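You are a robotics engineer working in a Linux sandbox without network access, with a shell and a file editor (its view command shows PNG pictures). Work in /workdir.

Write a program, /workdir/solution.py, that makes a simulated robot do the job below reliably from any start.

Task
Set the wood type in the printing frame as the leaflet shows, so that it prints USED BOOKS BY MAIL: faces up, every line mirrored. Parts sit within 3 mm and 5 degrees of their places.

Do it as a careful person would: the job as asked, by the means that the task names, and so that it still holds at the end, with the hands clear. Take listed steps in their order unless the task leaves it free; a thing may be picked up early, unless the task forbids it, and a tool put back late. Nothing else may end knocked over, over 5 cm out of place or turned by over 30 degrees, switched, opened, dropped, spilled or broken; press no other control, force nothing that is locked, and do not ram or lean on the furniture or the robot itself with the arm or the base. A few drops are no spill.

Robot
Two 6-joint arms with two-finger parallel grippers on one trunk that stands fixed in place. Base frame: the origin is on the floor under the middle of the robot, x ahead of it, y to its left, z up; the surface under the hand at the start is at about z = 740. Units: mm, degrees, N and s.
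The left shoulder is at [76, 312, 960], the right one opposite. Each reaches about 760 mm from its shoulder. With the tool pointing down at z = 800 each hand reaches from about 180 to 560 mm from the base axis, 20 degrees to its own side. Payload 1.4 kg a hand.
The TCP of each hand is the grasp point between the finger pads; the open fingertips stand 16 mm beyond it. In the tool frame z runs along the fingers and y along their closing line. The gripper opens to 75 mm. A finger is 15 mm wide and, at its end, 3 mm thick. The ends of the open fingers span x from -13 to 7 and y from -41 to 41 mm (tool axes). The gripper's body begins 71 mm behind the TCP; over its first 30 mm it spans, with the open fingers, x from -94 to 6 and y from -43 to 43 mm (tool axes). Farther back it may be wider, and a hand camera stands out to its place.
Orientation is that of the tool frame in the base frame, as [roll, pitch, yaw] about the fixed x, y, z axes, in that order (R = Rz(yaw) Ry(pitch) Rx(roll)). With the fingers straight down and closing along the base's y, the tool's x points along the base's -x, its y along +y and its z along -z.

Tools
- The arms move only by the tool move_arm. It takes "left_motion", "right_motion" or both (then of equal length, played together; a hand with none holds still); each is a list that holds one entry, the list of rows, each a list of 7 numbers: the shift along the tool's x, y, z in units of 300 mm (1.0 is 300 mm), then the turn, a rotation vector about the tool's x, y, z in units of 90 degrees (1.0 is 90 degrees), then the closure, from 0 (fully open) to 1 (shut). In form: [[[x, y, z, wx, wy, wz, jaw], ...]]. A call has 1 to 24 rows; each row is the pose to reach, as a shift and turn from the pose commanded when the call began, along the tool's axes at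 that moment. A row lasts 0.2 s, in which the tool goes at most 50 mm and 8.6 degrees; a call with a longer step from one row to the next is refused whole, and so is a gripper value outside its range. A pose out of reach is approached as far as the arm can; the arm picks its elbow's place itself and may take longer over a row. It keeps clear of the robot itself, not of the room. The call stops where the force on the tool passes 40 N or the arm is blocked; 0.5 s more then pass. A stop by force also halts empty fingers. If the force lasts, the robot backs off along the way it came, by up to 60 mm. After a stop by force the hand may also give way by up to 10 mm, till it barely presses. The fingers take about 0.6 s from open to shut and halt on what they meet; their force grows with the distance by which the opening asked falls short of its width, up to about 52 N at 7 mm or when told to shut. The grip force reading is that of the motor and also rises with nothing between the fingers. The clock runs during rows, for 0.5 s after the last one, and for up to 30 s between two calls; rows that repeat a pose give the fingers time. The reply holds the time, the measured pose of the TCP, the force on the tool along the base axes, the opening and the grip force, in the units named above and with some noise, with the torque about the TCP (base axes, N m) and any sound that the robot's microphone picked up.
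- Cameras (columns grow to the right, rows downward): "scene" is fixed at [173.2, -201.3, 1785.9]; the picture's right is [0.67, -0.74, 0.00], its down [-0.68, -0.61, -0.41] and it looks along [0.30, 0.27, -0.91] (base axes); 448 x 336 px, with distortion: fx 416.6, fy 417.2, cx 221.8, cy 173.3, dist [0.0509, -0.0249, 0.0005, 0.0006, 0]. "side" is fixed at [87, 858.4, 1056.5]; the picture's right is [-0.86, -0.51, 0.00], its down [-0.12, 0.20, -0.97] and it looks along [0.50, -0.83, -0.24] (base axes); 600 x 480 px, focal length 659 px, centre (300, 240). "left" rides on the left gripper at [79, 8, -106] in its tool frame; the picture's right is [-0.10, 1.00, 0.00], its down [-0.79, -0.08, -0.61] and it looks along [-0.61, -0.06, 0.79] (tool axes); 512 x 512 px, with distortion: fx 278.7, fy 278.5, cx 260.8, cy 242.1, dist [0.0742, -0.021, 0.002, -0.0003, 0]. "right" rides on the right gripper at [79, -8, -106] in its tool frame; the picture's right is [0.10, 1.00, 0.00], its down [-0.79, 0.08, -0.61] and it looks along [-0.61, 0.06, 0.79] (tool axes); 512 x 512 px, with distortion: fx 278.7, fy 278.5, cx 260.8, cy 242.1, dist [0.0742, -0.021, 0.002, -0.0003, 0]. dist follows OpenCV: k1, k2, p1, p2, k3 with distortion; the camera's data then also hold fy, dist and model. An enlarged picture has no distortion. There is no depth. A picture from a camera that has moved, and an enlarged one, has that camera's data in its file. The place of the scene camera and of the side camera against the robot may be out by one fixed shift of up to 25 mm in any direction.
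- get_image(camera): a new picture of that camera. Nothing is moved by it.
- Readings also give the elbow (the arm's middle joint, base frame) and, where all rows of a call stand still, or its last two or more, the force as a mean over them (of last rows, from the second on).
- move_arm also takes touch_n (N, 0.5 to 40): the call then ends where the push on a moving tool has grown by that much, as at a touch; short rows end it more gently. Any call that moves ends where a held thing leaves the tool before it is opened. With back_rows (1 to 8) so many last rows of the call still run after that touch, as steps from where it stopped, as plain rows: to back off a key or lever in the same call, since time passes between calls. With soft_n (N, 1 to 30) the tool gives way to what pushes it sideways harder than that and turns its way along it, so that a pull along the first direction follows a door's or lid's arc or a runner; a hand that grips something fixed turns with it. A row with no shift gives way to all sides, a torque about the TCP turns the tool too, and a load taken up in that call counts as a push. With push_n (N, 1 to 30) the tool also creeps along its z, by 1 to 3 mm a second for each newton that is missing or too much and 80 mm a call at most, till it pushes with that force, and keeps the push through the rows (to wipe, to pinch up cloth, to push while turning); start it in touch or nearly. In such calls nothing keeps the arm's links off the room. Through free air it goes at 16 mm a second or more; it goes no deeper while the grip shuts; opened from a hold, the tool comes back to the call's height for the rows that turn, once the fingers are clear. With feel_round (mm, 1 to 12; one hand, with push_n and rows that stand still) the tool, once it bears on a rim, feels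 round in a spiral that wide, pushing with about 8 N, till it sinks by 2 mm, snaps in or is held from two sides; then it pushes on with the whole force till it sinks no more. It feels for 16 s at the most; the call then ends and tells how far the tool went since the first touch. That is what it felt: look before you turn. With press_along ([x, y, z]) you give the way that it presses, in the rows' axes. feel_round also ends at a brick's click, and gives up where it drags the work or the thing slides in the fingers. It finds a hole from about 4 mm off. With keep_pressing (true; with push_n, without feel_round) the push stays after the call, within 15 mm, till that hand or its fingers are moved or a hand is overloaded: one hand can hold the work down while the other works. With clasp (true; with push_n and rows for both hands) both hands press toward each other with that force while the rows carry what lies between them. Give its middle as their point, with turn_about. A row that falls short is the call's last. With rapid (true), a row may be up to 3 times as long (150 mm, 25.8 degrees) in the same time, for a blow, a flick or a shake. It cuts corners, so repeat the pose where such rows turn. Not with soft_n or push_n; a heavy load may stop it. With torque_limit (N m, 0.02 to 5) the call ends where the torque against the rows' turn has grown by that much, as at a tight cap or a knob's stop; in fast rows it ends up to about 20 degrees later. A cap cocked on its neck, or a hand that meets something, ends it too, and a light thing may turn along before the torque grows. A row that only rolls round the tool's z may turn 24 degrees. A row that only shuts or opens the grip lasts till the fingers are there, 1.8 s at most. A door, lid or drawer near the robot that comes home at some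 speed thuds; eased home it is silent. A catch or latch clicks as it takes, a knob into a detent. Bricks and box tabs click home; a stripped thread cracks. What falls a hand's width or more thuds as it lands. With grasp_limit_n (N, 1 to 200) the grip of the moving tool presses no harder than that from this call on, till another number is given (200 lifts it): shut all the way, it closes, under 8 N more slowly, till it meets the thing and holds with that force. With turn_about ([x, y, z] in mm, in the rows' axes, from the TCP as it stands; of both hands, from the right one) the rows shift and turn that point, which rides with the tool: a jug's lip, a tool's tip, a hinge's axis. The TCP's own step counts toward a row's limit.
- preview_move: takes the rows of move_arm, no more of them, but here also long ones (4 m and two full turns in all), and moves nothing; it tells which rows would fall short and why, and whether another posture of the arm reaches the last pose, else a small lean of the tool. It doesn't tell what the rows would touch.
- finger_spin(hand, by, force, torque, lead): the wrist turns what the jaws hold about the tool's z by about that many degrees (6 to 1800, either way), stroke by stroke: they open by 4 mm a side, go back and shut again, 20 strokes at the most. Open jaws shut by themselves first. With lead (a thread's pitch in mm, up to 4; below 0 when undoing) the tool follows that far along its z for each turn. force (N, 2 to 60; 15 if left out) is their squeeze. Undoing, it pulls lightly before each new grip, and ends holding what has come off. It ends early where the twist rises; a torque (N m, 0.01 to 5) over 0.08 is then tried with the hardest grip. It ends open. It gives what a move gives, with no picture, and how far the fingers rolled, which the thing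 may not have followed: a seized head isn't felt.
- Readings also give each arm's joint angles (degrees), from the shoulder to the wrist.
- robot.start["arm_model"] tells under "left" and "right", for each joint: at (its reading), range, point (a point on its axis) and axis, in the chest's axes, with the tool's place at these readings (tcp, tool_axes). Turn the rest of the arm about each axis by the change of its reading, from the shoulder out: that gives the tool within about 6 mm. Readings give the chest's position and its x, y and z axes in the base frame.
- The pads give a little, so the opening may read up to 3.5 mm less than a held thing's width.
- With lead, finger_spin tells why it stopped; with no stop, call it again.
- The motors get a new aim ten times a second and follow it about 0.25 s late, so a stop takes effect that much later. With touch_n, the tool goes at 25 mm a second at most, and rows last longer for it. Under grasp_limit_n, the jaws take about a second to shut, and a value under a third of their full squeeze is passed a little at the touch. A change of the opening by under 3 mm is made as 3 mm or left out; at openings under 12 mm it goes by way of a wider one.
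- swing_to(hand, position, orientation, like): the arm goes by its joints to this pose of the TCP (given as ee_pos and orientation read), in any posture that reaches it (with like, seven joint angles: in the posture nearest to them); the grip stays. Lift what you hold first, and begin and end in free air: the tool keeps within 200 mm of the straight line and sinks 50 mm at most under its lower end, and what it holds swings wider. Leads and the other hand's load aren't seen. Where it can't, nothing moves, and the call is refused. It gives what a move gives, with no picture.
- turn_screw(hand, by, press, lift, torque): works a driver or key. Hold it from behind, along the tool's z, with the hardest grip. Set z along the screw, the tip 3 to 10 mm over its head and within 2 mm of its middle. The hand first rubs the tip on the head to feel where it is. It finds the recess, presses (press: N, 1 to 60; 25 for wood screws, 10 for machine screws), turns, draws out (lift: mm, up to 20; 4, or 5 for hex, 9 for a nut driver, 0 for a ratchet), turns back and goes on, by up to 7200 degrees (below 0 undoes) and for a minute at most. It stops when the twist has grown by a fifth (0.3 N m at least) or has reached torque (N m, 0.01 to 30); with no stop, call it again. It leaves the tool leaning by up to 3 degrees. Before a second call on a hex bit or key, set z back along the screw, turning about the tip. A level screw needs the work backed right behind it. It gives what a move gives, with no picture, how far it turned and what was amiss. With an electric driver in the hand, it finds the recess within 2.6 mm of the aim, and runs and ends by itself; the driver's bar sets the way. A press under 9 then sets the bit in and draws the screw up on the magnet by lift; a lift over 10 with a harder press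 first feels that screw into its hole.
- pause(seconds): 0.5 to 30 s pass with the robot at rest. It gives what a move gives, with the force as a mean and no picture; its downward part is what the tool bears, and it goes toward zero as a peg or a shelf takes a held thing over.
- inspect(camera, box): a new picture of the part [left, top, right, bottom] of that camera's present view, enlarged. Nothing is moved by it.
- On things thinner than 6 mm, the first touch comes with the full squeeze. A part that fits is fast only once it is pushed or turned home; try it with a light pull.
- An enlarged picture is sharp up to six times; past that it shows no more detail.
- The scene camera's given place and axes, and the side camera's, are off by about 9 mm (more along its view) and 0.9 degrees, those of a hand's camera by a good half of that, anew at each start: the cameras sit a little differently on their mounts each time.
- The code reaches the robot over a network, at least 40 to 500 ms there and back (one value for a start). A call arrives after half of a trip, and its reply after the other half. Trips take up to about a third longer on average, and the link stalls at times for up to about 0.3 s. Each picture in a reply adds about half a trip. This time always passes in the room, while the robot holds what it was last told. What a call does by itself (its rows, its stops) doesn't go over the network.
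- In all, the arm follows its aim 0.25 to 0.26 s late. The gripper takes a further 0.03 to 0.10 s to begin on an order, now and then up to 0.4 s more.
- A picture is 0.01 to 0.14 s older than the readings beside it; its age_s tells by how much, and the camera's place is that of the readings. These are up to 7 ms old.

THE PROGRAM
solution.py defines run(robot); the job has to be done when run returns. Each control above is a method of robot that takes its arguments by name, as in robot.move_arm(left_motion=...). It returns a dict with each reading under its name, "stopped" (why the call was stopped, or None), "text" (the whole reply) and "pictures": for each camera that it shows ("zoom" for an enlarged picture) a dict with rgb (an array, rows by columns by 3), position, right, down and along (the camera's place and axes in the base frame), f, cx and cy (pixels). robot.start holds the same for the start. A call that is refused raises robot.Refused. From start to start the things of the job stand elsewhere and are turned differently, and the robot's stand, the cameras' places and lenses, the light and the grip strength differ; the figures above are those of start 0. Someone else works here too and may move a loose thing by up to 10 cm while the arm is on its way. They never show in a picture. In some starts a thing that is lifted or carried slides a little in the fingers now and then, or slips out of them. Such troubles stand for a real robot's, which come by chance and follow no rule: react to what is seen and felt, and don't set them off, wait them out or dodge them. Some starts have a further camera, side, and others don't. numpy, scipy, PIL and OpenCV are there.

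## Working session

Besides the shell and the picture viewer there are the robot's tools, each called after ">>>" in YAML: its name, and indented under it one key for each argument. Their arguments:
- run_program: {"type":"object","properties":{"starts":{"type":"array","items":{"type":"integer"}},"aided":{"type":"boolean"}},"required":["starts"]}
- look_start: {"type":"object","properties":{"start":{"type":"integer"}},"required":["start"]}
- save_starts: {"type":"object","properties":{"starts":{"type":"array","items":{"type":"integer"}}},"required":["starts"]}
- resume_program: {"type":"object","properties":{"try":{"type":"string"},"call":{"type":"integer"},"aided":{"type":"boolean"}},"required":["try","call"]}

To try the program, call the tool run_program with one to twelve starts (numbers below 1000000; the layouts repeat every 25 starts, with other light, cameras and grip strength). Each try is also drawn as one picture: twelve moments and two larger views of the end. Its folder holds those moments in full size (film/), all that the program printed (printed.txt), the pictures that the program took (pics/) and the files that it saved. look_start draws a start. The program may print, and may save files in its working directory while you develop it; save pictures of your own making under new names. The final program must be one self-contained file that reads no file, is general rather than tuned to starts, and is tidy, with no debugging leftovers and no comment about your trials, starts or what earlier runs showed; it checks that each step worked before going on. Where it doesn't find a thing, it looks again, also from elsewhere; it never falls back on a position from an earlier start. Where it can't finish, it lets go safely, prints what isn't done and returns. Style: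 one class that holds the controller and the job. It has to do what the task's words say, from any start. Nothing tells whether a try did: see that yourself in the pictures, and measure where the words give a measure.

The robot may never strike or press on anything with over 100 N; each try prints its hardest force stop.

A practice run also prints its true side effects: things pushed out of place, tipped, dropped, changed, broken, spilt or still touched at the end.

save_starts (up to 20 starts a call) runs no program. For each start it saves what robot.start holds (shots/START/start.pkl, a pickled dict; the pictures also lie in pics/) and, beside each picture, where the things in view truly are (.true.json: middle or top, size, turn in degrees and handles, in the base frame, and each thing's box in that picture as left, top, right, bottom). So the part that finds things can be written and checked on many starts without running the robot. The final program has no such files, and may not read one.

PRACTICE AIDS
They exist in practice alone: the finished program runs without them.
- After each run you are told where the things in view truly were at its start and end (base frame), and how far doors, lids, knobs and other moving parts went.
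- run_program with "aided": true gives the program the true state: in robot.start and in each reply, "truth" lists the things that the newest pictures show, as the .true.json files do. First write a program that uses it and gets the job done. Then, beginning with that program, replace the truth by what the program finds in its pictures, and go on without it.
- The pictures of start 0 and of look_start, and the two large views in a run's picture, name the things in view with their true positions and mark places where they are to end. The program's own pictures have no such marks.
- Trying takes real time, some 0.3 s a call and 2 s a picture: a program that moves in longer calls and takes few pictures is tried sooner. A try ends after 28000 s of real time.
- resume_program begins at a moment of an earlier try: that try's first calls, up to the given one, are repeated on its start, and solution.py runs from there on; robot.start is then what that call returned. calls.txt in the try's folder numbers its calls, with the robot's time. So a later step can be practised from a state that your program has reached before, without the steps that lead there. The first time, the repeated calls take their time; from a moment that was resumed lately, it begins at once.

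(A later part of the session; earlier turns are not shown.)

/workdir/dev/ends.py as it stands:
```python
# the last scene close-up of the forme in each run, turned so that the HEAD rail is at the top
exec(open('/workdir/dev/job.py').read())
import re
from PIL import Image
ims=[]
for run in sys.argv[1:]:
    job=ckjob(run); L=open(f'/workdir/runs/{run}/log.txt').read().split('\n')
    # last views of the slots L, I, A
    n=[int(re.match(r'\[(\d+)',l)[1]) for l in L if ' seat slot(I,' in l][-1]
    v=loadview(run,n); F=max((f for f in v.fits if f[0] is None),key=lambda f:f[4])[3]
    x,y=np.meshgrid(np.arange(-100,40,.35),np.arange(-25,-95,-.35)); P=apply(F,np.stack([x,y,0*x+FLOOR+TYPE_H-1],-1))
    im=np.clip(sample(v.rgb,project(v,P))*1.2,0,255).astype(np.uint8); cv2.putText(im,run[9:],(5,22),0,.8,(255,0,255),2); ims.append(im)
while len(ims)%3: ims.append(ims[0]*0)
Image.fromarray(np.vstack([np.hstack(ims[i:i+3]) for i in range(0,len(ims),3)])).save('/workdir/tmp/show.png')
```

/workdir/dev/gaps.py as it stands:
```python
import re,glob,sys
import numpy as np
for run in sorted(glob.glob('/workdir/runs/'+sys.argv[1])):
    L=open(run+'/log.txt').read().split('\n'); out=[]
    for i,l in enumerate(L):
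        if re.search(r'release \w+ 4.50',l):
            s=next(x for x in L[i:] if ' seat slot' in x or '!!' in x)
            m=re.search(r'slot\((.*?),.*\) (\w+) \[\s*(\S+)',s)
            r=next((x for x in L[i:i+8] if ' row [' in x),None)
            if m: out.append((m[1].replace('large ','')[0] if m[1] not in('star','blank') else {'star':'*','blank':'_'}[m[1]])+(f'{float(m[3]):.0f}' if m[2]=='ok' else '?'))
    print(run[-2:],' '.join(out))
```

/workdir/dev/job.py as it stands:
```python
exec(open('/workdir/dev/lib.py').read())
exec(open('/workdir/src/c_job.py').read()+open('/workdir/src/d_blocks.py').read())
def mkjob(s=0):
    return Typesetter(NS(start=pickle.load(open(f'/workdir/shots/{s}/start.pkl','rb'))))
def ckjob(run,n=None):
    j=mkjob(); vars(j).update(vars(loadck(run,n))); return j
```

>>> run_program:
  starts: [75,76,77,78,79,80,81,82,83,84,85,86]

```text
start 75: the program ran to its end; ended at 1472 s after 801 calls; force stops 0; side effects: none; picture: runs/031_start75/film.png
truly, at the start (base frame, mm): printing frame middle [530.0, 22.0, 749.0], turned 3.0 degrees; star block middle [635.0, 320.0, 756.0], turned -89.0 degrees; letter u block middle [555.0, 320.0, 756.0], turned -91.0 degrees; letter s block middle [475.0, 248.0, 756.0], turned -90.0 degrees; letter e block middle [555.0, 392.0, 756.0], turned -88.0 degrees; letter d block middle [475.0, -260.0, 756.0], turned -89.0 degrees; star block middle [635.0, -188.0, 756.0], turned -89.0 degrees; large letter b block middle [475.0, 392.0, 756.0], turned -87.0 degrees; large letter o block middle [555.0, -188.0, 756.0], turned -94.0 degrees; large letter o block middle [555.0, 248.0, 756.0], turned -95.0 degrees; large letter k block middle [475.0, -332.0, 756.0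], turned -86.0 degrees; large letter s block middle [635.0, 392.0, 756.0], turned -89.0 degrees; letter b block middle [475.0, 320.0, 756.0], turned -87.0 degrees; letter y block middle [475.0, -188.0, 756.0], turned -92.0 degrees; blank block middle [528.0, -275.0, 754.0], turned 12.0 degrees; letter m block middle [635.0, 248.0, 756.0], turned -93.0 degrees
truly, at the end (base frame, mm): printing frame middle [526.0, 20.0, 749.0], turned 2.0 degrees; star block middle [458.0, 77.0, 758.0], turned -178.0 degrees; letter u block middle [560.0, 79.0, 758.0], turned 2.0 degrees; letter s block middle [534.0, 79.0, 758.0], turned 2.0 degrees; letter e block middle [511.0, 78.0, 758.0], turned 2.0 degrees; letter d block middle [487.0, 78.0, 758.0], turned 2.0 degrees; star block middle [590.0, 81.0, 758.0], turned -178.0 degrees; large letter b block middle [593.0, 22.0, 758.0], turned 2.0 degrees; large letter o block middle [559.0, 21.0, 758.0], turned -178.0 degrees; large letter o block middle [523.0, 20.0, 758.0], turned -178.0 degrees; large letter k block middle [489.0, 19.0, 758.0], turned 2.0 degrees; large letter s block middle [458.0, 19.0, 758.0], turned 2.0 degrees; letter b block middle [597.0, -37.0, 758.0], turned 1.0 degrees; letter y block middle [571.0, -37.0, 758.0], turned 2.0 degrees; blank block middle [551.0, -38.0, 756.0], turned 2.0 degrees; letter m block middle [526.0, -38.0, 758.0], turned 2.0 degrees
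Taking stock again: the A block sits too deep between the fingers.
The type is set, and the frame stands 7 mm from where it stood.
set 18 real 1432 s; calls 801 ; mishaps 2

start 76: the program ran to its end; ended at 1723 s after 946 calls; force stops 0; side effects: none; picture: runs/031_start76/film.png
truly, at the start (base frame, mm): printing frame middle [520.0, 99.0, 749.0], turned 114.0 degrees; star block middle [635.0, 370.0, 756.0], turned -89.0 degrees; letter u block middle [536.0, 348.0, 756.0], turned 88.0 degrees; letter s block middle [475.0, 298.0, 756.0], turned -90.0 degrees; letter e block middle [555.0, 442.0, 756.0], turned -88.0 degrees; letter d block middle [475.0, -210.0, 756.0], turned -89.0 degrees; star block middle [635.0, -138.0, 756.0], turned -89.0 degrees; large letter b block middle [475.0, 442.0, 756.0], turned -87.0 degrees; large letter o block middle [555.0, -138.0, 756.0], turned -94.0 degrees; large letter o block middle [555.0, 298.0, 756.0], turned -95.0 degrees; large letter k block middle [475.0, -282.0, 756.0], turned -86.0 degrees; large letter s block middle [635.0, 442.0, 756.0], turned -89.0 degrees; letter b block middle [475.0, 370.0, 756.0], turned -87.0 degrees; letter y block middle [475.0, -138.0, 756.0], turned -92.0 degrees; blank block middle [555.0, -210.0, 754.0], turned -89.0 degrees; letter m block middle [635.0, 298.0, 756.0], turned -93.0 degrees
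truly, at the end (base frame, mm): printing frame middle [513.0, 97.0, 749.0], turned 114.0 degrees; star block middle [486.0, 13.0, 758.0], turned -66.0 degrees; letter u block middle [445.0, 106.0, 758.0], turned 114.0 degrees; letter s block middle [455.0, 83.0, 758.0], turned 114.0 degrees; letter e block middle [464.0, 62.0, 758.0], turned 114.0 degrees; letter d block middle [474.0, 40.0, 758.0], turned 114.0 degrees; star block middle [433.0, 134.0, 758.0], turned -66.0 degrees; large letter b block middle [487.0, 157.0, 758.0], turned 114.0 degrees; large letter o block middle [500.0, 126.0, 758.0], turned -66.0 degrees; large letter o block middle [515.0, 94.0, 758.0], turned -66.0 degrees; large letter k block middle [528.0, 63.0, 758.0], turned 114.0 degrees; large letter s block middle [541.0, 34.0, 758.0], turned 114.0 degrees; letter b block middle [539.0, 185.0, 758.0], turned 114.0 degrees; letter y block middle [549.0, 161.0, 758.0], turned 114.0 degrees; blank block middle [557.0, 142.0, 756.0], turned -66.0 degrees; letter m block middle [567.0, 120.0, 758.0], turned 114.0 degrees
Taking stock again: the E block sits too deep between the fingers.
Taking stock again: the blank block is no longer where it lay.
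The type is set, and the frame stands 7 mm from where it stood.
set 18 real 1778 s; calls 946 ; mishaps 5

start 77: the program ran to its end; ended at 1515 s after 766 calls; force stops 0; side effects: none; picture: runs/031_start77/film.png
truly, at the start (base frame, mm): printing frame middle [501.0, -35.0, 749.0], turned 131.0 degrees; star block middle [635.0, 270.0, 756.0], turned -89.0 degrees; letter u block middle [555.0, 270.0, 756.0], turned -91.0 degrees; letter s block middle [475.0, 198.0, 756.0], turned -90.0 degrees; letter e block middle [555.0, 342.0, 756.0], turned -88.0 degrees; letter d block middle [475.0, -310.0, 756.0], turned -89.0 degrees; star block middle [635.0, -238.0, 756.0], turned -89.0 degrees; large letter b block middle [475.0, 342.0, 756.0], turned -87.0 degrees; large letter o block middle [555.0, -238.0, 756.0], turned -94.0 degrees; large letter o block middle [555.0, 198.0, 756.0], turned -95.0 degrees; large letter k block middle [475.0, -382.0, 756.0], turned -86.0 degrees; large letter s block middle [635.0, 342.0, 756.0], turned -89.0 degrees; letter b block middle [475.0, 270.0, 756.0], turned -87.0 degrees; letter y block middle [475.0, -238.0, 756.0], turned -92.0 degrees; blank block middle [531.0, -327.0, 754.0], turned -54.0 degrees; letter m block middle [635.0, 198.0, 756.0], turned -93.0 degrees
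truly, at the end (base frame, mm): printing frame middle [426.0, -21.0, 749.0], turned 132.0 degrees; star block middle [337.0, -12.0, 758.0], turned -48.0 degrees; letter u block middle [358.0, -34.0, 758.0], turned 132.0 degrees; letter s block middle [375.0, -53.0, 758.0], turned 132.0 degrees; letter e block middle [390.0, -70.0, 758.0], turned 132.0 degrees; letter d block middle [406.0, -87.0, 758.0], turned 132.0 degrees; star block middle [426.0, -109.0, 758.0], turned -48.0 degrees; large letter b block middle [381.0, 28.0, 758.0], turned 132.0 degrees; large letter o block middle [429.0, -23.0, 758.0], turned -48.0 degrees; large letter o block middle [404.0, 3.0, 758.0], turned -48.0 degrees; large letter k block middle [451.0, -49.0, 758.0], turned 132.0 degrees; large letter s block middle [472.0, -72.0, 758.0], turned 132.0 degrees; letter b block middle [422.0, 70.0, 758.0], turned 132.0 degrees; letter y block middle [439.0, 51.0, 758.0], turned 132.0 degrees; blank block middle [453.0, 36.0, 756.0], turned -48.0 degrees; letter m block middle [470.0, 18.0, 758.0], turned 132.0 degrees
Taking stock again: the frame is no longer where it stood.
The type is set, and the frame stands 2 mm from where it stood.
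set 18 real 1597 s; calls 766 ; mishaps 4

start 78: the program ran to its end; ended at 2051 s after 951 calls; force stops 0; side effects: none; picture: runs/031_start78/film.png
truly, at the start (base frame, mm): printing frame middle [518.0, 66.0, 749.0], turned 64.0 degrees; star block middle [631.0, 371.0, 756.0], turned -88.0 degrees; letter u block middle [535.0, 397.0, 756.0], turned -8.0 degrees; letter s block middle [472.0, 298.0, 756.0], turned -90.0 degrees; letter e block middle [550.0, 442.0, 756.0], turned -87.0 degrees; letter d block middle [475.0, -210.0, 756.0], turned -88.0 degrees; star block middle [635.0, -138.0, 756.0], turned -89.0 degrees; large letter b block middle [470.0, 441.0, 756.0], turned -86.0 degrees; large letter o block middle [555.0, -138.0, 756.0], turned -94.0 degrees; large letter o block middle [552.0, 298.0, 756.0], turned -94.0 degrees; large letter k block middle [475.0, -282.0, 756.0], turned -86.0 degrees; large letter s block middle [630.0, 443.0, 756.0], turned -88.0 degrees; letter b block middle [471.0, 370.0, 756.0], turned -87.0 degrees; letter y block middle [475.0, -138.0, 756.0], turned -92.0 degrees; blank block middle [526.0, -217.0, 754.0], turned 136.0 degrees; letter m block middle [632.0, 299.0, 756.0], turned -92.0 degrees
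truly, at the end (base frame, mm): printing frame middle [517.0, 66.0, 749.0], turned 57.0 degrees; star block middle [431.0, 42.0, 758.0], turned -123.0 degrees; letter u block middle [487.0, 128.0, 758.0], turned 57.0 degrees; letter s block middle [473.0, 106.0, 758.0], turned 57.0 degrees; letter e block middle [460.0, 87.0, 758.0], turned 57.0 degrees; letter d block middle [447.0, 67.0, 758.0], turned 57.0 degrees; star block middle [503.0, 153.0, 758.0], turned -123.0 degrees; large letter b block middle [554.0, 121.0, 758.0], turned 57.0 degrees; large letter o block middle [535.0, 93.0, 758.0], turned -123.0 degrees; large letter o block middle [515.0, 63.0, 758.0], turned -123.0 degrees; large letter k block middle [496.0, 35.0, 758.0], turned 57.0 degrees; large letter s block middle [479.0, 9.0, 758.0], turned 57.0 degrees; letter b block middle [604.0, 91.0, 758.0], turned 57.0 degrees; letter y block middle [590.0, 70.0, 758.0], turned 57.0 degrees; blank block middle [578.0, 53.0, 756.0], turned 57.0 degrees; letter m block middle [565.0, 32.0, 758.0], turned 57.0 degrees
Taking stock again: the A block cannot be brought over its slot.
Taking stock again: the right arm stopped: stopped in row 14 (right hand): the held thing left the tool; the commanded pose is now the measured one.
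Taking stock again: the left arm stopped: stopped in row 3 (left hand): the arm was blocked; the commanded pose is now the measured one.
The type is set, and the frame stands 1 mm from where it stood.
set 18 real 1872 s; calls 951 ; mishaps 9

start 79: the program ran to its end; ended at 1480 s after 844 calls; force stops 0; side effects: none; picture: runs/031_start79/film.png
truly, at the start (base frame, mm): printing frame middle [544.0, -45.0, 749.0], turned 174.0 degrees; star block middle [635.0, 270.0, 756.0], turned -89.0 degrees; letter u block middle [555.0, 270.0, 756.0], turned -91.0 degrees; letter s block middle [475.0, 198.0, 756.0], turned -90.0 degrees; letter e block middle [555.0, 342.0, 756.0], turned -88.0 degrees; letter d block middle [475.0, -310.0, 756.0], turned -89.0 degrees; star block middle [635.0, -238.0, 756.0], turned -89.0 degrees; large letter b block middle [475.0, 342.0, 756.0], turned -87.0 degrees; large letter o block middle [555.0, -238.0, 756.0], turned -94.0 degrees; large letter o block middle [555.0, 198.0, 756.0], turned -95.0 degrees; large letter k block middle [475.0, -382.0, 756.0], turned -86.0 degrees; large letter s block middle [635.0, 342.0, 756.0], turned -89.0 degrees; letter b block middle [475.0, 270.0, 756.0], turned -87.0 degrees; letter y block middle [475.0, -238.0, 756.0], turned -92.0 degrees; blank block middle [526.0, -300.0, 754.0], turned 40.0 degrees; letter m block middle [635.0, 198.0, 756.0], turned -93.0 degrees
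truly, at the end (base frame, mm): printing frame middle [535.0, -44.0, 749.0], turned 178.0 degrees; star block middle [466.0, -99.0, 758.0], turned -2.0 degrees; letter u block middle [496.0, -101.0, 758.0], turned 178.0 degrees; letter s block middle [522.0, -102.0, 758.0], turned 178.0 degrees; letter e block middle [545.0, -102.0, 758.0], turned 178.0 degrees; letter d block middle [569.0, -103.0, 758.0], turned 178.0 degrees; star block middle [598.0, -105.0, 758.0], turned -2.0 degrees; large letter b block middle [468.0, -41.0, 758.0], turned 178.0 degrees; large letter o block middle [537.0, -44.0, 758.0], turned -2.0 degrees; large letter o block middle [502.0, -42.0, 758.0], turned -2.0 degrees; large letter k block middle [571.0, -45.0, 758.0], turned 177.0 degrees; large letter s block middle [603.0, -46.0, 758.0], turned 177.0 degrees; letter b block middle [467.0, 17.0, 758.0], turned 178.0 degrees; letter y block middle [493.0, 16.0, 758.0], turned 178.0 degrees; blank block middle [513.0, 16.0, 756.0], turned -2.0 degrees; letter m block middle [537.0, 15.0, 758.0], turned 178.0 degrees
Taking stock again: the right arm stopped: stopped in row 3 (right hand): the held thing left the tool; the commanded pose is now the measured one.
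The type is set, and the frame stands 7 mm from where it stood.
set 18 real 1531 s; calls 844 ; mishaps 2

start 80: the program ran to its end; ended at 1520 s after 843 calls; force stops 0; side effects: none; picture: runs/031_start80/film.png
truly, at the start (base frame, mm): printing frame middle [525.0, 8.0, 749.0], turned -152.0 degrees; star block middle [635.0, 270.0, 756.0], turned -89.0 degrees; letter u block middle [530.0, 288.0, 756.0], turned 93.0 degrees; letter s block middle [475.0, 198.0, 756.0], turned -90.0 degrees; letter e block middle [555.0, 342.0, 756.0], turned -88.0 degrees; letter d block middle [468.0, -302.0, 756.0], turned -91.0 degrees; star block middle [632.0, -238.0, 756.0], turned -91.0 degrees; large letter b block middle [475.0, 342.0, 756.0], turned -87.0 degrees; large letter o block middle [552.0, -234.0, 756.0], turned -97.0 degrees; large letter o block middle [555.0, 198.0, 756.0], turned -95.0 degrees; large letter k block middle [465.0, -374.0, 756.0], turned -89.0 degrees; large letter s block middle [635.0, 342.0, 756.0], turned -89.0 degrees; letter b block middle [475.0, 270.0, 756.0], turned -87.0 degrees; letter y block middle [472.0, -231.0, 756.0], turned -94.0 degrees; blank block middle [548.0, -306.0, 754.0], turned -92.0 degrees; letter m block middle [635.0, 198.0, 756.0], turned -93.0 degrees
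truly, at the end (base frame, mm): printing frame middle [518.0, 9.0, 749.0], turned -153.0 degrees; star block middle [485.0, -73.0, 758.0], turned -153.0 degrees; letter u block middle [512.0, -60.0, 758.0], turned -153.0 degrees; letter s block middle [535.0, -48.0, 758.0], turned -153.0 degrees; letter e block middle [555.0, -38.0, 758.0], turned -153.0 degrees; letter d block middle [576.0, -27.0, 758.0], turned -153.0 degrees; star block middle [603.0, -14.0, 758.0], turned -153.0 degrees; large letter b block middle [458.0, -21.0, 758.0], turned -153.0 degrees; large letter o block middle [488.0, -6.0, 758.0], turned -153.0 degrees; large letter o block middle [521.0, 10.0, 758.0], turned -153.0 degrees; large letter k block middle [551.0, 26.0, 758.0], turned -153.0 degrees; large letter s block middle [579.0, 40.0, 758.0], turned -153.0 degrees; letter b block middle [429.0, 30.0, 758.0], turned -153.0 degrees; letter y block middle [452.0, 41.0, 758.0], turned -153.0 degrees; blank block middle [470.0, 50.0, 756.0], turned -153.0 degrees; letter m block middle [492.0, 62.0, 758.0], turned -153.0 degrees
Taking stock again: the star block sits too deep between the fingers.
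The type is set, and the frame stands 8 mm from where it stood.
set 18 real 1661 s; calls 843 ; mishaps 2

start 81: the program ran to its end; ended at 1420 s after 790 calls; force stops 0; side effects: none; picture: runs/031_start81/film.png
truly, at the start (base frame, mm): printing frame middle [515.0, 26.0, 749.0], turned -59.0 degrees; star block middle [635.0, 320.0, 756.0], turned -89.0 degrees; letter u block middle [555.0, 320.0, 756.0], turned -91.0 degrees; letter s block middle [475.0, 248.0, 756.0], turned -90.0 degrees; letter e block middle [555.0, 392.0, 756.0], turned -88.0 degrees; letter d block middle [475.0, -260.0, 756.0], turned -89.0 degrees; star block middle [635.0, -188.0, 756.0], turned -89.0 degrees; large letter b block middle [475.0, 392.0, 756.0], turned -87.0 degrees; large letter o block middle [555.0, -188.0, 756.0], turned -94.0 degrees; large letter o block middle [555.0, 248.0, 756.0], turned -95.0 degrees; large letter k block middle [475.0, -332.0, 756.0], turned -86.0 degrees; large letter s block middle [635.0, 392.0, 756.0], turned -89.0 degrees; letter b block middle [475.0, 320.0, 756.0], turned -87.0 degrees; letter y block middle [475.0, -188.0, 756.0], turned -92.0 degrees; blank block middle [533.0, -268.0, 754.0], turned 103.0 degrees; letter m block middle [635.0, 248.0, 756.0], turned -93.0 degrees
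truly, at the end (base frame, mm): printing frame middle [504.0, 30.0, 749.0], turned -60.0 degrees; star block middle [521.0, 117.0, 758.0], turned -60.0 degrees; letter u block middle [572.0, 28.0, 758.0], turned -60.0 degrees; letter s block middle [559.0, 51.0, 758.0], turned -60.0 degrees; letter e block middle [548.0, 70.0, 758.0], turned -60.0 degrees; letter d block middle [536.0, 91.0, 758.0], turned -60.0 degrees; star block middle [587.0, 2.0, 758.0], turned -60.0 degrees; large letter b block middle [536.0, -27.0, 758.0], turned -60.0 degrees; large letter o block middle [519.0, 2.0, 758.0], turned -60.0 degrees; large letter o block middle [502.0, 32.0, 758.0], turned -60.0 degrees; large letter k block middle [485.0, 62.0, 758.0], turned -60.0 degrees; large letter s block middle [470.0, 89.0, 758.0], turned -60.0 degrees; letter b block middle [487.0, -60.0, 758.0], turned -60.0 degrees; letter y block middle [475.0, -38.0, 758.0], turned -60.0 degrees; blank block middle [464.0, -21.0, 756.0], turned 120.0 degrees; letter m block middle [452.0, 1.0, 758.0], turned -60.0 degrees
Taking stock again: the left arm stopped: stopped in row 9 (left hand): the held thing left the tool; the commanded pose is now the measured one.
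The type is set, and the frame stands 13 mm from where it stood.
set 18 real 1465 s; calls 790 ; mishaps 3

start 82: the program ran to its end; ended at 1496 s after 734 calls; force stops 0; side effects: none; picture: runs/031_start82/film.png
truly, at the start (base frame, mm): printing frame middle [521.0, 1.0, 749.0], turned -75.0 degrees; star block middle [635.0, 270.0, 756.0], turned -89.0 degrees; letter u block middle [543.0, 293.0, 756.0], turned -109.0 degrees; letter s block middle [475.0, 198.0, 756.0], turned -90.0 degrees; letter e block middle [555.0, 342.0, 756.0], turned -88.0 degrees; letter d block middle [468.0, -300.0, 756.0], turned -91.0 degrees; star block middle [631.0, -234.0, 756.0], turned -91.0 degrees; large letter b block middle [475.0, 342.0, 756.0], turned -87.0 degrees; large letter o block middle [551.0, -231.0, 756.0], turned -96.0 degrees; large letter o block middle [555.0, 198.0, 756.0], turned -95.0 degrees; large letter k block middle [466.0, -372.0, 756.0], turned -88.0 degrees; large letter s block middle [635.0, 342.0, 756.0], turned -89.0 degrees; letter b block middle [475.0, 270.0, 756.0], turned -87.0 degrees; letter y block middle [471.0, -229.0, 756.0], turned -94.0 degrees; blank block middle [554.0, -329.0, 754.0], turned 26.0 degrees; letter m block middle [635.0, 198.0, 756.0], turned -93.0 degrees
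truly, at the end (base frame, mm): printing frame middle [516.0, 7.0, 749.0], turned -74.0 degrees; star block middle [554.0, 87.0, 758.0], turned -74.0 degrees; letter u block middle [581.0, -11.0, 758.0], turned -74.0 degrees; letter s block middle [574.0, 14.0, 758.0], turned -74.0 degrees; letter e block middle [568.0, 36.0, 758.0], turned -74.0 degrees; letter d block middle [562.0, 59.0, 758.0], turned -75.0 degrees; star block middle [589.0, -40.0, 758.0], turned -74.0 degrees; large letter b block middle [533.0, -56.0, 758.0], turned -74.0 degrees; large letter o block middle [514.0, 10.0, 758.0], turned -74.0 degrees; large letter o block middle [524.0, -24.0, 758.0], turned -74.0 degrees; large letter k block middle [505.0, 43.0, 758.0], turned -74.0 degrees; large letter s block middle [497.0, 73.0, 758.0], turned -74.0 degrees; letter b block middle [478.0, -76.0, 758.0], turned -75.0 degrees; letter y block middle [471.0, -52.0, 758.0], turned -75.0 degrees; blank block middle [465.0, -32.0, 756.0], turned 105.0 degrees; letter m block middle [459.0, -8.0, 758.0], turned -75.0 degrees
The type is set, and the frame stands 6 mm from where it stood.
set 18 real 1385 s; calls 734 ; mishaps 0

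start 83: the program ran to its end; ended at 1765 s after 811 calls; force stops 0; side effects: none; picture: runs/031_start83/film.png
truly, at the start (base frame, mm): printing frame middle [501.0, -14.0, 749.0], turned 71.0 degrees; star block middle [635.0, 270.0, 756.0], turned -89.0 degrees; letter u block middle [527.0, 252.0, 756.0], turned 84.0 degrees; letter s block middle [475.0, 198.0, 756.0], turned -90.0 degrees; letter e block middle [555.0, 342.0, 756.0], turned -88.0 degrees; letter d block middle [475.0, -310.0, 756.0], turned -89.0 degrees; star block middle [635.0, -238.0, 756.0], turned -89.0 degrees; large letter b block middle [475.0, 342.0, 756.0], turned -87.0 degrees; large letter o block middle [555.0, -238.0, 756.0], turned -94.0 degrees; large letter o block middle [555.0, 198.0, 756.0], turned -95.0 degrees; large letter k block middle [475.0, -382.0, 756.0], turned -86.0 degrees; large letter s block middle [635.0, 342.0, 756.0], turned -89.0 degrees; letter b block middle [475.0, 270.0, 756.0], turned -87.0 degrees; letter y block middle [475.0, -238.0, 756.0], turned -92.0 degrees; blank block middle [574.0, -325.0, 754.0], turned 149.0 degrees; letter m block middle [635.0, 198.0, 756.0], turned -93.0 degrees
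truly, at the end (base frame, mm): printing frame middle [484.0, -18.0, 749.0], turned 71.0 degrees; star block middle [406.0, -60.0, 758.0], turned -109.0 degrees; letter u block middle [440.0, 36.0, 758.0], turned 71.0 degrees; letter s block middle [432.0, 11.0, 758.0], turned 71.0 degrees; letter e block middle [425.0, -10.0, 758.0], turned 71.0 degrees; letter d block middle [416.0, -32.0, 758.0], turned 71.0 degrees; star block middle [450.0, 65.0, 758.0], turned -109.0 degrees; large letter b block middle [505.0, 44.0, 758.0], turned 71.0 degrees; large letter o block middle [482.0, -21.0, 758.0], turned -109.0 degrees; large letter o block middle [494.0, 12.0, 758.0], turned -109.0 degrees; large letter k block middle [471.0, -53.0, 758.0], turned 71.0 degrees; large letter s block middle [461.0, -82.0, 758.0], turned 71.0 degrees; letter b block middle [562.0, 28.0, 758.0], turned 71.0 degrees; letter y block middle [553.0, 4.0, 758.0], turned 71.0 degrees; blank block middle [546.0, -16.0, 756.0], turned 71.0 degrees; letter m block middle [538.0, -39.0, 758.0], turned 71.0 degrees
The type is set, and the frame stands 19 mm from where it stood.
set 18 real 1675 s; calls 811 ; mishaps 0

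start 84: the program ran to its end; ended at 1474 s after 851 calls; force stops 0; side effects: none; picture: runs/031_start84/film.png
truly, at the start (base frame, mm): printing frame middle [566.0, 0.0, 749.0], turned -12.0 degrees; star block middle [635.0, 320.0, 756.0], turned -89.0 degrees; letter u block middle [555.0, 320.0, 756.0], turned -91.0 degrees; letter s block middle [475.0, 248.0, 756.0], turned -90.0 degrees; letter e block middle [555.0, 392.0, 756.0], turned -88.0 degrees; letter d block middle [475.0, -260.0, 756.0], turned -89.0 degrees; star block middle [635.0, -188.0, 756.0], turned -89.0 degrees; large letter b block middle [475.0, 392.0, 756.0], turned -87.0 degrees; large letter o block middle [555.0, -188.0, 756.0], turned -94.0 degrees; large letter o block middle [555.0, 248.0, 756.0], turned -95.0 degrees; large letter k block middle [475.0, -332.0, 756.0], turned -86.0 degrees; large letter s block middle [635.0, 392.0, 756.0], turned -89.0 degrees; letter b block middle [475.0, 320.0, 756.0], turned -87.0 degrees; letter y block middle [475.0, -188.0, 756.0], turned -92.0 degrees; blank block middle [574.0, -255.0, 754.0], turned 9.0 degrees; letter m block middle [635.0, 248.0, 756.0], turned -93.0 degrees
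truly, at the end (base frame, mm): printing frame middle [557.0, -5.0, 749.0], turned -13.0 degrees; star block middle [505.0, 66.0, 758.0], turned -13.0 degrees; letter u block middle [605.0, 44.0, 758.0], turned -13.0 degrees; letter s block middle [579.0, 49.0, 758.0], turned -13.0 degrees; letter e block middle [557.0, 54.0, 758.0], turned -13.0 degrees; letter d block middle [534.0, 60.0, 758.0], turned -13.0 degrees; star block middle [634.0, 37.0, 758.0], turned -13.0 degrees; large letter b block middle [622.0, -20.0, 758.0], turned -13.0 degrees; large letter o block middle [590.0, -12.0, 758.0], turned -13.0 degrees; large letter o block middle [555.0, -5.0, 758.0], turned -13.0 degrees; large letter k block middle [521.0, 3.0, 758.0], turned -13.0 degrees; large letter s block middle [491.0, 9.0, 758.0], turned -13.0 degrees; letter b block middle [611.0, -78.0, 758.0], turned -13.0 degrees; letter y block middle [586.0, -72.0, 758.0], turned -13.0 degrees; blank block middle [566.0, -67.0, 756.0], turned -13.0 degrees; letter m block middle [543.0, -62.0, 758.0], turned -13.0 degrees
Taking stock again: the star block sits too deep between the fingers.
Taking stock again: the star block is no longer where it lay.
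The type is set, and the frame stands 11 mm from where it stood.
set 18 real 1650 s; calls 851 ; mishaps 5

start 85: the program ran to its end; ended at 1540 s after 845 calls; force stops 0; side effects: none; picture: runs/031_start85/film.png
truly, at the start (base frame, mm): printing frame middle [525.0, -19.0, 749.0], turned -112.0 degrees; star block middle [635.0, 270.0, 756.0], turned -89.0 degrees; letter u block middle [555.0, 270.0, 756.0], turned -91.0 degrees; letter s block middle [475.0, 198.0, 756.0], turned -90.0 degrees; letter e block middle [555.0, 342.0, 756.0], turned -88.0 degrees; letter d block middle [475.0, -310.0, 756.0], turned -89.0 degrees; star block middle [635.0, -238.0, 756.0], turned -89.0 degrees; large letter b block middle [475.0, 342.0, 756.0], turned -87.0 degrees; large letter o block middle [555.0, -238.0, 756.0], turned -94.0 degrees; large letter o block middle [555.0, 198.0, 756.0], turned -95.0 degrees; large letter k block middle [475.0, -382.0, 756.0], turned -86.0 degrees; large letter s block middle [635.0, 342.0, 756.0], turned -89.0 degrees; letter b block middle [475.0, 270.0, 756.0], turned -87.0 degrees; letter y block middle [475.0, -238.0, 756.0], turned -92.0 degrees; blank block middle [585.0, -291.0, 754.0], turned -134.0 degrees; letter m block middle [635.0, 198.0, 756.0], turned -93.0 degrees
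truly, at the end (base frame, mm): printing frame middle [518.0, -18.0, 749.0], turned -113.0 degrees; star block middle [598.0, 20.0, 758.0], turned -113.0 degrees; letter u block middle [558.0, -75.0, 758.0], turned -113.0 degrees; letter s block middle [568.0, -51.0, 758.0], turned -113.0 degrees; letter e block middle [577.0, -30.0, 758.0], turned -113.0 degrees; letter d block middle [586.0, -8.0, 758.0], turned -113.0 degrees; star block middle [547.0, -102.0, 758.0], turned -113.0 degrees; large letter b block middle [493.0, -79.0, 758.0], turned -113.0 degrees; large letter o block middle [506.0, -48.0, 758.0], turned -113.0 degrees; large letter o block middle [520.0, -15.0, 758.0], turned -113.0 degrees; large letter k block middle [533.0, 16.0, 758.0], turned -113.0 degrees; large letter s block middle [545.0, 45.0, 758.0], turned -113.0 degrees; letter b block middle [437.0, -60.0, 758.0], turned -113.0 degrees; letter y block middle [447.0, -37.0, 758.0], turned -113.0 degrees; blank block middle [454.0, -18.0, 756.0], turned -113.0 degrees; letter m block middle [464.0, 5.0, 758.0], turned -113.0 degrees
Taking stock again: the frame is no longer where it stood.
The type is set, and the frame stands 3 mm from where it stood.
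set 18 real 1654 s; calls 845 ; mishaps 3

start 86: the program ran to its end; ended at 1872 s after 832 calls; force stops 0; side effects: none; picture: runs/031_start86/film.png
truly, at the start (base frame, mm): printing frame middle [550.0, 23.0, 749.0], turned 31.0 degrees; star block middle [635.0, 320.0, 756.0], turned -89.0 degrees; letter u block middle [555.0, 320.0, 756.0], turned -91.0 degrees; letter s block middle [475.0, 248.0, 756.0], turned -90.0 degrees; letter e block middle [555.0, 392.0, 756.0], turned -88.0 degrees; letter d block middle [459.0, -261.0, 756.0], turned -92.0 degrees; star block middle [623.0, -199.0, 756.0], turned -92.0 degrees; large letter b block middle [475.0, 392.0, 756.0], turned -87.0 degrees; large letter o block middle [544.0, -194.0, 756.0], turned -98.0 degrees; large letter o block middle [555.0, 248.0, 756.0], turned -95.0 degrees; large letter k block middle [455.0, -333.0, 756.0], turned -90.0 degrees; large letter s block middle [635.0, 392.0, 756.0], turned -89.0 degrees; letter b block middle [475.0, 320.0, 756.0], turned -87.0 degrees; letter y block middle [464.0, -189.0, 756.0], turned -95.0 degrees; blank block middle [580.0, -259.0, 754.0], turned 173.0 degrees; letter m block middle [635.0, 248.0, 756.0], turned -93.0 degrees
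truly, at the end (base frame, mm): printing frame middle [544.0, 22.0, 749.0], turned 32.0 degrees; star block middle [456.0, 36.0, 758.0], turned -148.0 degrees; letter u block middle [543.0, 91.0, 758.0], turned 32.0 degrees; letter s block middle [521.0, 77.0, 758.0], turned 32.0 degrees; letter e block middle [502.0, 64.0, 758.0], turned 32.0 degrees; letter d block middle [482.0, 52.0, 758.0], turned 32.0 degrees; star block middle [568.0, 106.0, 758.0], turned -148.0 degrees; large letter b block middle [600.0, 57.0, 758.0], turned 32.0 degrees; large letter o block middle [572.0, 39.0, 758.0], turned -148.0 degrees; large letter o block middle [542.0, 20.0, 758.0], turned -148.0 degrees; large letter k block middle [512.0, 2.0, 758.0], turned 32.0 degrees; large letter s block middle [486.0, -14.0, 758.0], turned 32.0 degrees; letter b block middle [633.0, 8.0, 758.0], turned 32.0 degrees; letter y block middle [612.0, -5.0, 758.0], turned 32.0 degrees; blank block middle [594.0, -16.0, 756.0], turned -148.0 degrees; letter m block middle [573.0, -29.0, 758.0], turned 32.0 degrees
Taking stock again: the U block is no longer where it lay.
The type is set, and the frame stands 6 mm from where it stood.
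set 18 real 1711 s; calls 832 ; mishaps 3
```

```bash
cd /workdir && python3 dev/gaps.py '031_*' && python3 dev/gaps.py '030_*' && python3 dev/ends.py 031_start{75..86}; grep -n '!!' runs/031_start{75,76,77,78,80,84,85}/log.txt | cut -c1-200
```

```text
75 *0 D1 E2 S3 U3 *3 S2 K2 O2 O3 B2 L2 I4 A1 M2 _1 Y1 B1
76 *0 D1 E1 S1 U1 *2 S1 K2 O1 O3 B1 L2 I3 A2 M2 _5 Y1 B1
77 *0 D1 E1 S1 U1 *1 S2 K2 O1 O2 B2 L5 I? A2 M2 _4 Y2 B1
78 *0 D1 E1 S1 U1 *1 S2 K2 O2 O4 B2 L2 I5 A1 M1 _2 Y1 B1
79 *1 D1 E1 S1 U1 *1 S3 K2 O2 O1 B1 L2 I3 A1 M2 _2 Y1 B2
80 *0 D1 E1 S1 U2 *1 S2 K2 O2 O1 B2 L1 I2 A2 M2 _3 Y1 B2
81 *0 D1 E1 S1 U1 *2 S3 K1 O1 O1 B1 L2 I3 A2 M2 _3 Y1 B1
82 *1 D2 E2 S2 U2 *2 S2 K2 O2 O2 B2 L2 I5 A2 M2 _2 Y2 B2
83 *0 D1 E1 S3 U1 *1 S2 K2 O1 O2 B1 L2 I1 A1 M1 _3 Y2 B2
84 *1 D1 E2 S2 U2 *2 S2 K1 O2 O1 B1 L1 I2 A1 M2 _2 Y2 B2
85 *0 D1 E? S? U1 *1 S3 O1 O1 B1 L2 I2 A2 M3 _4 Y1 B1
86 *0 D0 E1 S1 U1 *1 S1 K1 O1 O1 B1 L3 I5 A1 M1 _4 Y2 B1
50 *2 D3 E3 S2 U5 *2 S2 K5 O2 O1 B2 L6 I3 A? A0 M0 _-0 Y-2 B1
51 *0 D2 E0 S3 U1 *2 S1 K2 O1 O2 B1 L4 I3 A2 M2 _2 Y1 B2
52 *1 D2 E0 S2 U1 *1 S2 K2 O2 O2 B1 L3 I5 A2 M1 _2 Y1 B1
53 *2 D4 E2 S2 U2 *3 S2 K2 O2 O2 B2 L3 I? I4 A1 M3 _3 Y2 B2
54 *0 D0 E? S4 U2 *3 S2 K2 O2 O2 B1 L3 I2 A3 M2 _4 Y2 B3
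55 *1 D4 E3 S3 U4 *4 S1 K2 O3 O1 B2 L2 I5 A2 M2 _2 Y1 B0
56 *1 D3 E2 S5 U2 *2 S2 K1 O4 O2 B2 L2 I5 A2 M1 _1 Y1 B2
57 *0 D1 E4 S1 U1 *1 S1 K2 O2 O2 B2 L1 I4 A3 M8 _? Y1 B2
58 *0 D0 E1 S1 U1 *1 S2 K3 O2 O1 B1 L4 I4 A1 M2 _2 Y1 B1
59 *2 D3 E6 S3 U3 *2 S2 K1 O1 O6 B2 L4 I8 A2 M2 _5 Y4 B2
60 *0 D0 E? S2 U1 *2 S3 O1 O1 B2 L1 I4 A1 M2 _1 Y1 B2
61 *0 D3 E6 S3 U4 *4 S1 K1 O2 O1 B2 L1 I3 A1 M2 _1 Y1 B3
runs/031_start75/log.txt:1093:[577 1028s]   !! insert RuntimeError('the A block sits too deep between the fingers')
runs/031_start75/log.txt:1094:[577 1028s]  !! advance RuntimeError('the A block sits too deep between the fingers')
runs/031_start76/log.txt:385:[210 382s]   !! insert RuntimeError('the E block sits too deep between the fingers')
runs/031_start76/log.txt:386:[210 382s]  !! advance RuntimeError('the E block sits too deep between the fingers')
runs/031_start76/log.txt:1385:[714 1218s]    !! sight RuntimeError('the blank block is no longer where it lay')
runs/031_start76/log.txt:1386:[714 1218s]   !! pick RuntimeError('the blank block is no longer where it lay')
runs/031_start76/log.txt:1387:[714 1218s]  !! advance RuntimeError('the blank block is no longer where it lay')
runs/031_start77/log.txt:97:[57 124s]     !! see_row RuntimeError('the frame is no longer where it stood')
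runs/031_start77/log.txt:98:[57 124s]    !! draw_frame RuntimeError('the frame is no longer where it stood')
runs/031_start77/log.txt:99:[57 124s]   !! fetch_frame RuntimeError('the frame is no longer where it stood')
runs/031_start77/log.txt:100:[57 124s]  !! take_stock RuntimeError('the frame is no longer where it stood')
runs/031_start78/log.txt:1092:[583 1196s]    !! align RuntimeError('the A block cannot be brought over its slot')
runs/031_start78/log.txt:1093:[583 1196s]   !! insert RuntimeError('the A block cannot be brought over its slot')
runs/031_start78/log.txt:1094:[583 1196s]  !! advance RuntimeError('the A block cannot be brought over its slot')
runs/031_start78/log.txt:1101:[585 1204s]     !! drive RuntimeError('the right arm stopped: stopped in row 14 (right hand): the held thing left the tool; the commanded pose is now the measured one')
runs/031_start78/log.txt:1102:[585 1204s]    !! put_down RuntimeError('the right arm stopped: stopped in row 14 (right hand): the held thing left the tool; the commanded pose is now the measured one')
runs/031_start78/log.txt:1103:[585 1204s]   !! free_hands RuntimeError('the right arm stopped: stopped in row 14 (right hand): the held thing left the tool; the commanded pose is now the measured one'
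runs/031_start78/log.txt:1104:[585 1204s]  !! take_stock RuntimeError('the right arm stopped: stopped in row 14 (right hand): the held thing left the tool; the commanded pose is now the measured one')
runs/031_start78/log.txt:1642:[871 1855s]   !! drive RuntimeError('the left arm stopped: stopped in row 3 (left hand): the arm was blocked; the commanded pose is now the measured one')
runs/031_start78/log.txt:1645:[873 1858s]  !! draw_frame RuntimeError('the left arm stopped: stopped in row 3 (left hand): the arm was blocked; the commanded pose is now the measured one')
runs/031_start80/log.txt:601:[312 532s]   !! insert RuntimeError('the star block sits too deep between the fingers')
runs/031_start80/log.txt:602:[312 532s]  !! advance RuntimeError('the star block sits too deep between the fingers')
runs/031_start84/log.txt:273:[148 265s]   !! insert RuntimeError('the star block sits too deep between the fingers')
runs/031_start84/log.txt:274:[148 265s]  !! advance RuntimeError('the star block sits too deep between the fingers')
runs/031_start84/log.txt:647:[315 510s]    !! sight RuntimeError('the star block is no longer where it lay')
runs/031_start84/log.txt:648:[315 510s]   !! pick RuntimeError('the star block is no longer where it lay')
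runs/031_start84/log.txt:649:[315 510s]  !! advance RuntimeError('the star block is no longer where it lay')
runs/031_start85/log.txt:728:[383 671s]    !! see_row RuntimeError('the frame is no longer where it stood')
runs/031_start85/log.txt:729:[383 671s]   !! insert RuntimeError('the frame is no longer where it stood')
runs/031_start85/log.txt:730:[383 671s]  !! advance RuntimeError('the frame is no longer where it stood')
```

View /workdir/tmp/show.png

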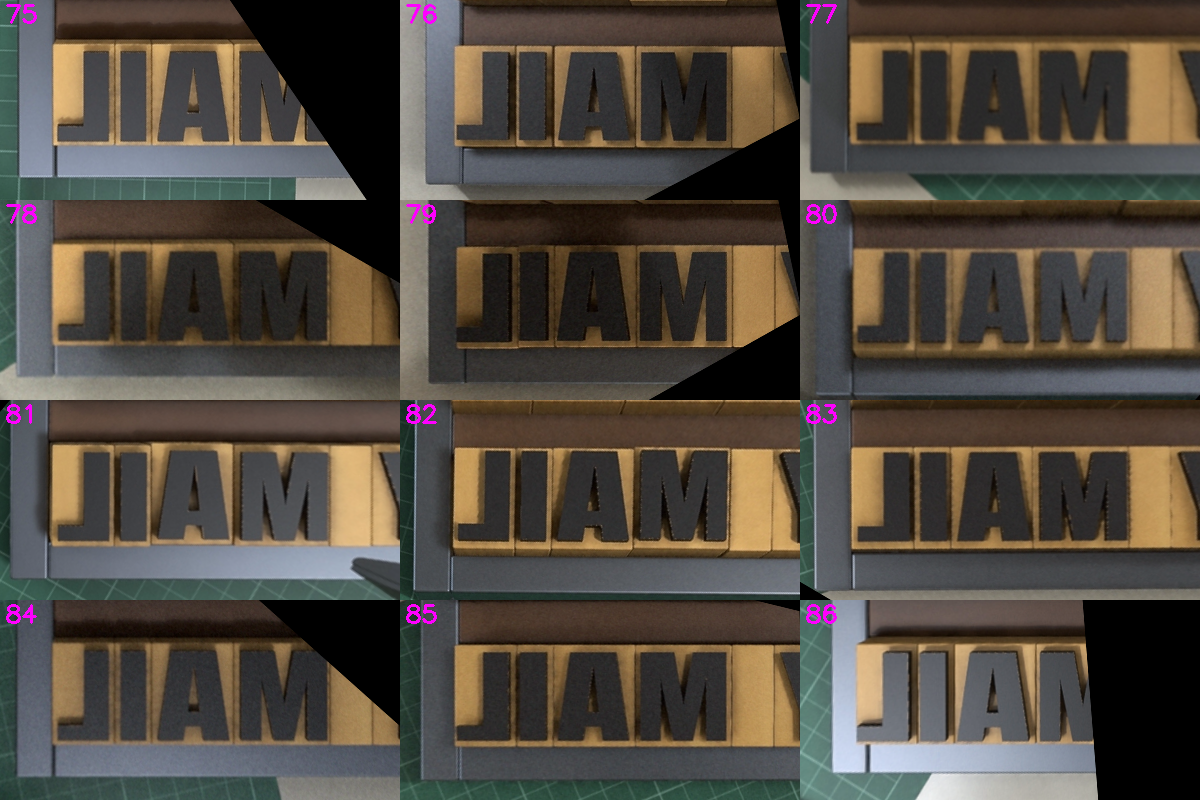

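```bash
cd /workdir && for s in 75:1093 76:385 80:601 84:273; do echo "== $s"; n=${s#*:}; sed -n "$((n-32)),$((n))p" runs/031_start${s%:*}/log.txt | grep -E 'hold|held|grip|pick|insert|!!' | cut -c1-190; done
```

```text
== 75:1093
[567 1013s]   grip right (0, 20) 35.5 20.2
[568 1015s]  CK insert
[568 1015s]  insert right slot(A,-34,-59)
[571 1021s]     hold [  0.6   0.  -21.3   0.5   0.9   0.4] score 0.94 2
[571 1021s]    held [ 7.9 -1.7 44.4  9.   0.3 -0.1]
[574 1024s]     hold [  0.8   0.3 -21.3   0.6   1.    0.5] score 0.94 8
[574 1024s]    held [ 8.   3.  39.6  9.4 -0.1  0.2]
[577 1028s]     hold [  0.7   0.2 -21.2   0.4   0.9   0.5] score 0.92 8
[577 1028s]    held [ 8.   2.4 16.7  8.7  0.2 -0.2]
[577 1028s]   !! insert RuntimeError('the A block sits too deep between the fingers')
== 76:385
[192 346s]   -> {cost=3.08 way={arm=left hold=<[ 0.6  0.  26.1] ty180.0 t10.9> width=36.00 slack=8 cost=3.08 direct=True} rest=None}
[192 346s]  pick {shape=E T=<[556.1 440.3 743.2] y-87.7 t1.1> score=1.00} {arm=left hold=<[ 0.6  0.  26.1] ty180.0 t10.9> width=36.00 slack=8 cost=3.08 direct=True}
[193 348s]   grip left (np.float64(52.0),) 52.4 0.1
[201 366s]   grip left (0, 20) 35.6 17.5
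[202 368s]  CK insert
[202 368s]  insert left slot(E,-14,59)
[206 378s]     hold [ -1.5  -0.2 -23.5   0.  -11.7  -0.2] score 0.9 9
[206 378s]    held [ 3.4  1.6 41.4  8.7 -0.8 -0.2]
[210 382s]     hold [ -1.   -0.  -23.2   0.1 -11.9  -0.2] score 0.92 8
[210 382s]    held [ 4.7  2.5 17.4  8.9  0.2 -0.1]
[210 382s]   !! insert RuntimeError('the E block sits too deep between the fingers')
== 80:601
[301 512s]     hold [ -1.2  -0.4 -22.6  -0.6  -1.1   0. ] score 0.78 23
[301 512s]    held [ 5.4  2.5 17.2  8.6  0.4 -0.3]
[303 518s]    hold [ -1.1  -0.1 -22.2  -0.6  -1.    0.1] score 0.74 23
[303 518s]   held [ 1.4 -0.7  8.6  0.8 -1.4  0. ]
[307 525s]     hold [ -1.   -0.4 -22.5  -0.5  -1.4   0.2] score 0.84 23
[307 525s]    held [ 4.1  1.  39.6  8.9 -0.3  0.5]
[310 529s]     hold [ -1.   -0.7 -21.9  -0.6  -1.1   0.2] score 0.78 23
[310 529s]    held [ 5.3  2.6 16.6  8.9  0.6 -0.2]
[312 532s]     hold [ -1.2  -0.6 -22.2  -0.6  -1.    0.3] score 0.8 23
[312 532s]    held [ 6.3  2.3 17.   9.   0.1 -0. ]
[312 532s]   !! insert RuntimeError('the star block sits too deep between the fingers')
== 84:273
[138 252s]   grip left (0, 20) 35.6 16.7
[139 253s]  CK insert
[139 253s]  insert left slot(star,-67,59)
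[142 260s]     hold [  2.2  -0.1 -22.1   0.    1.1  -0. ] score 0.79 18
[142 260s]    held [ 4.2  2.2 44.1  9.2  0.8  0.1]
[145 262s]     hold [  1.8  -0.1 -21.8  -0.2   1.6  -0. ] score 0.75 23
[145 262s]    held [ 3.1  2.6 38.7  8.8  0.4  0. ]
[148 265s]     hold [  1.7  -0.2 -21.8  -0.2   1.8  -0.1] score 0.76 23
[148 265s]    held [ 4.3  1.5 18.3  8.9  0.5 -0.2]
[148 265s]   !! insert RuntimeError('the star block sits too deep between the fingers')
```

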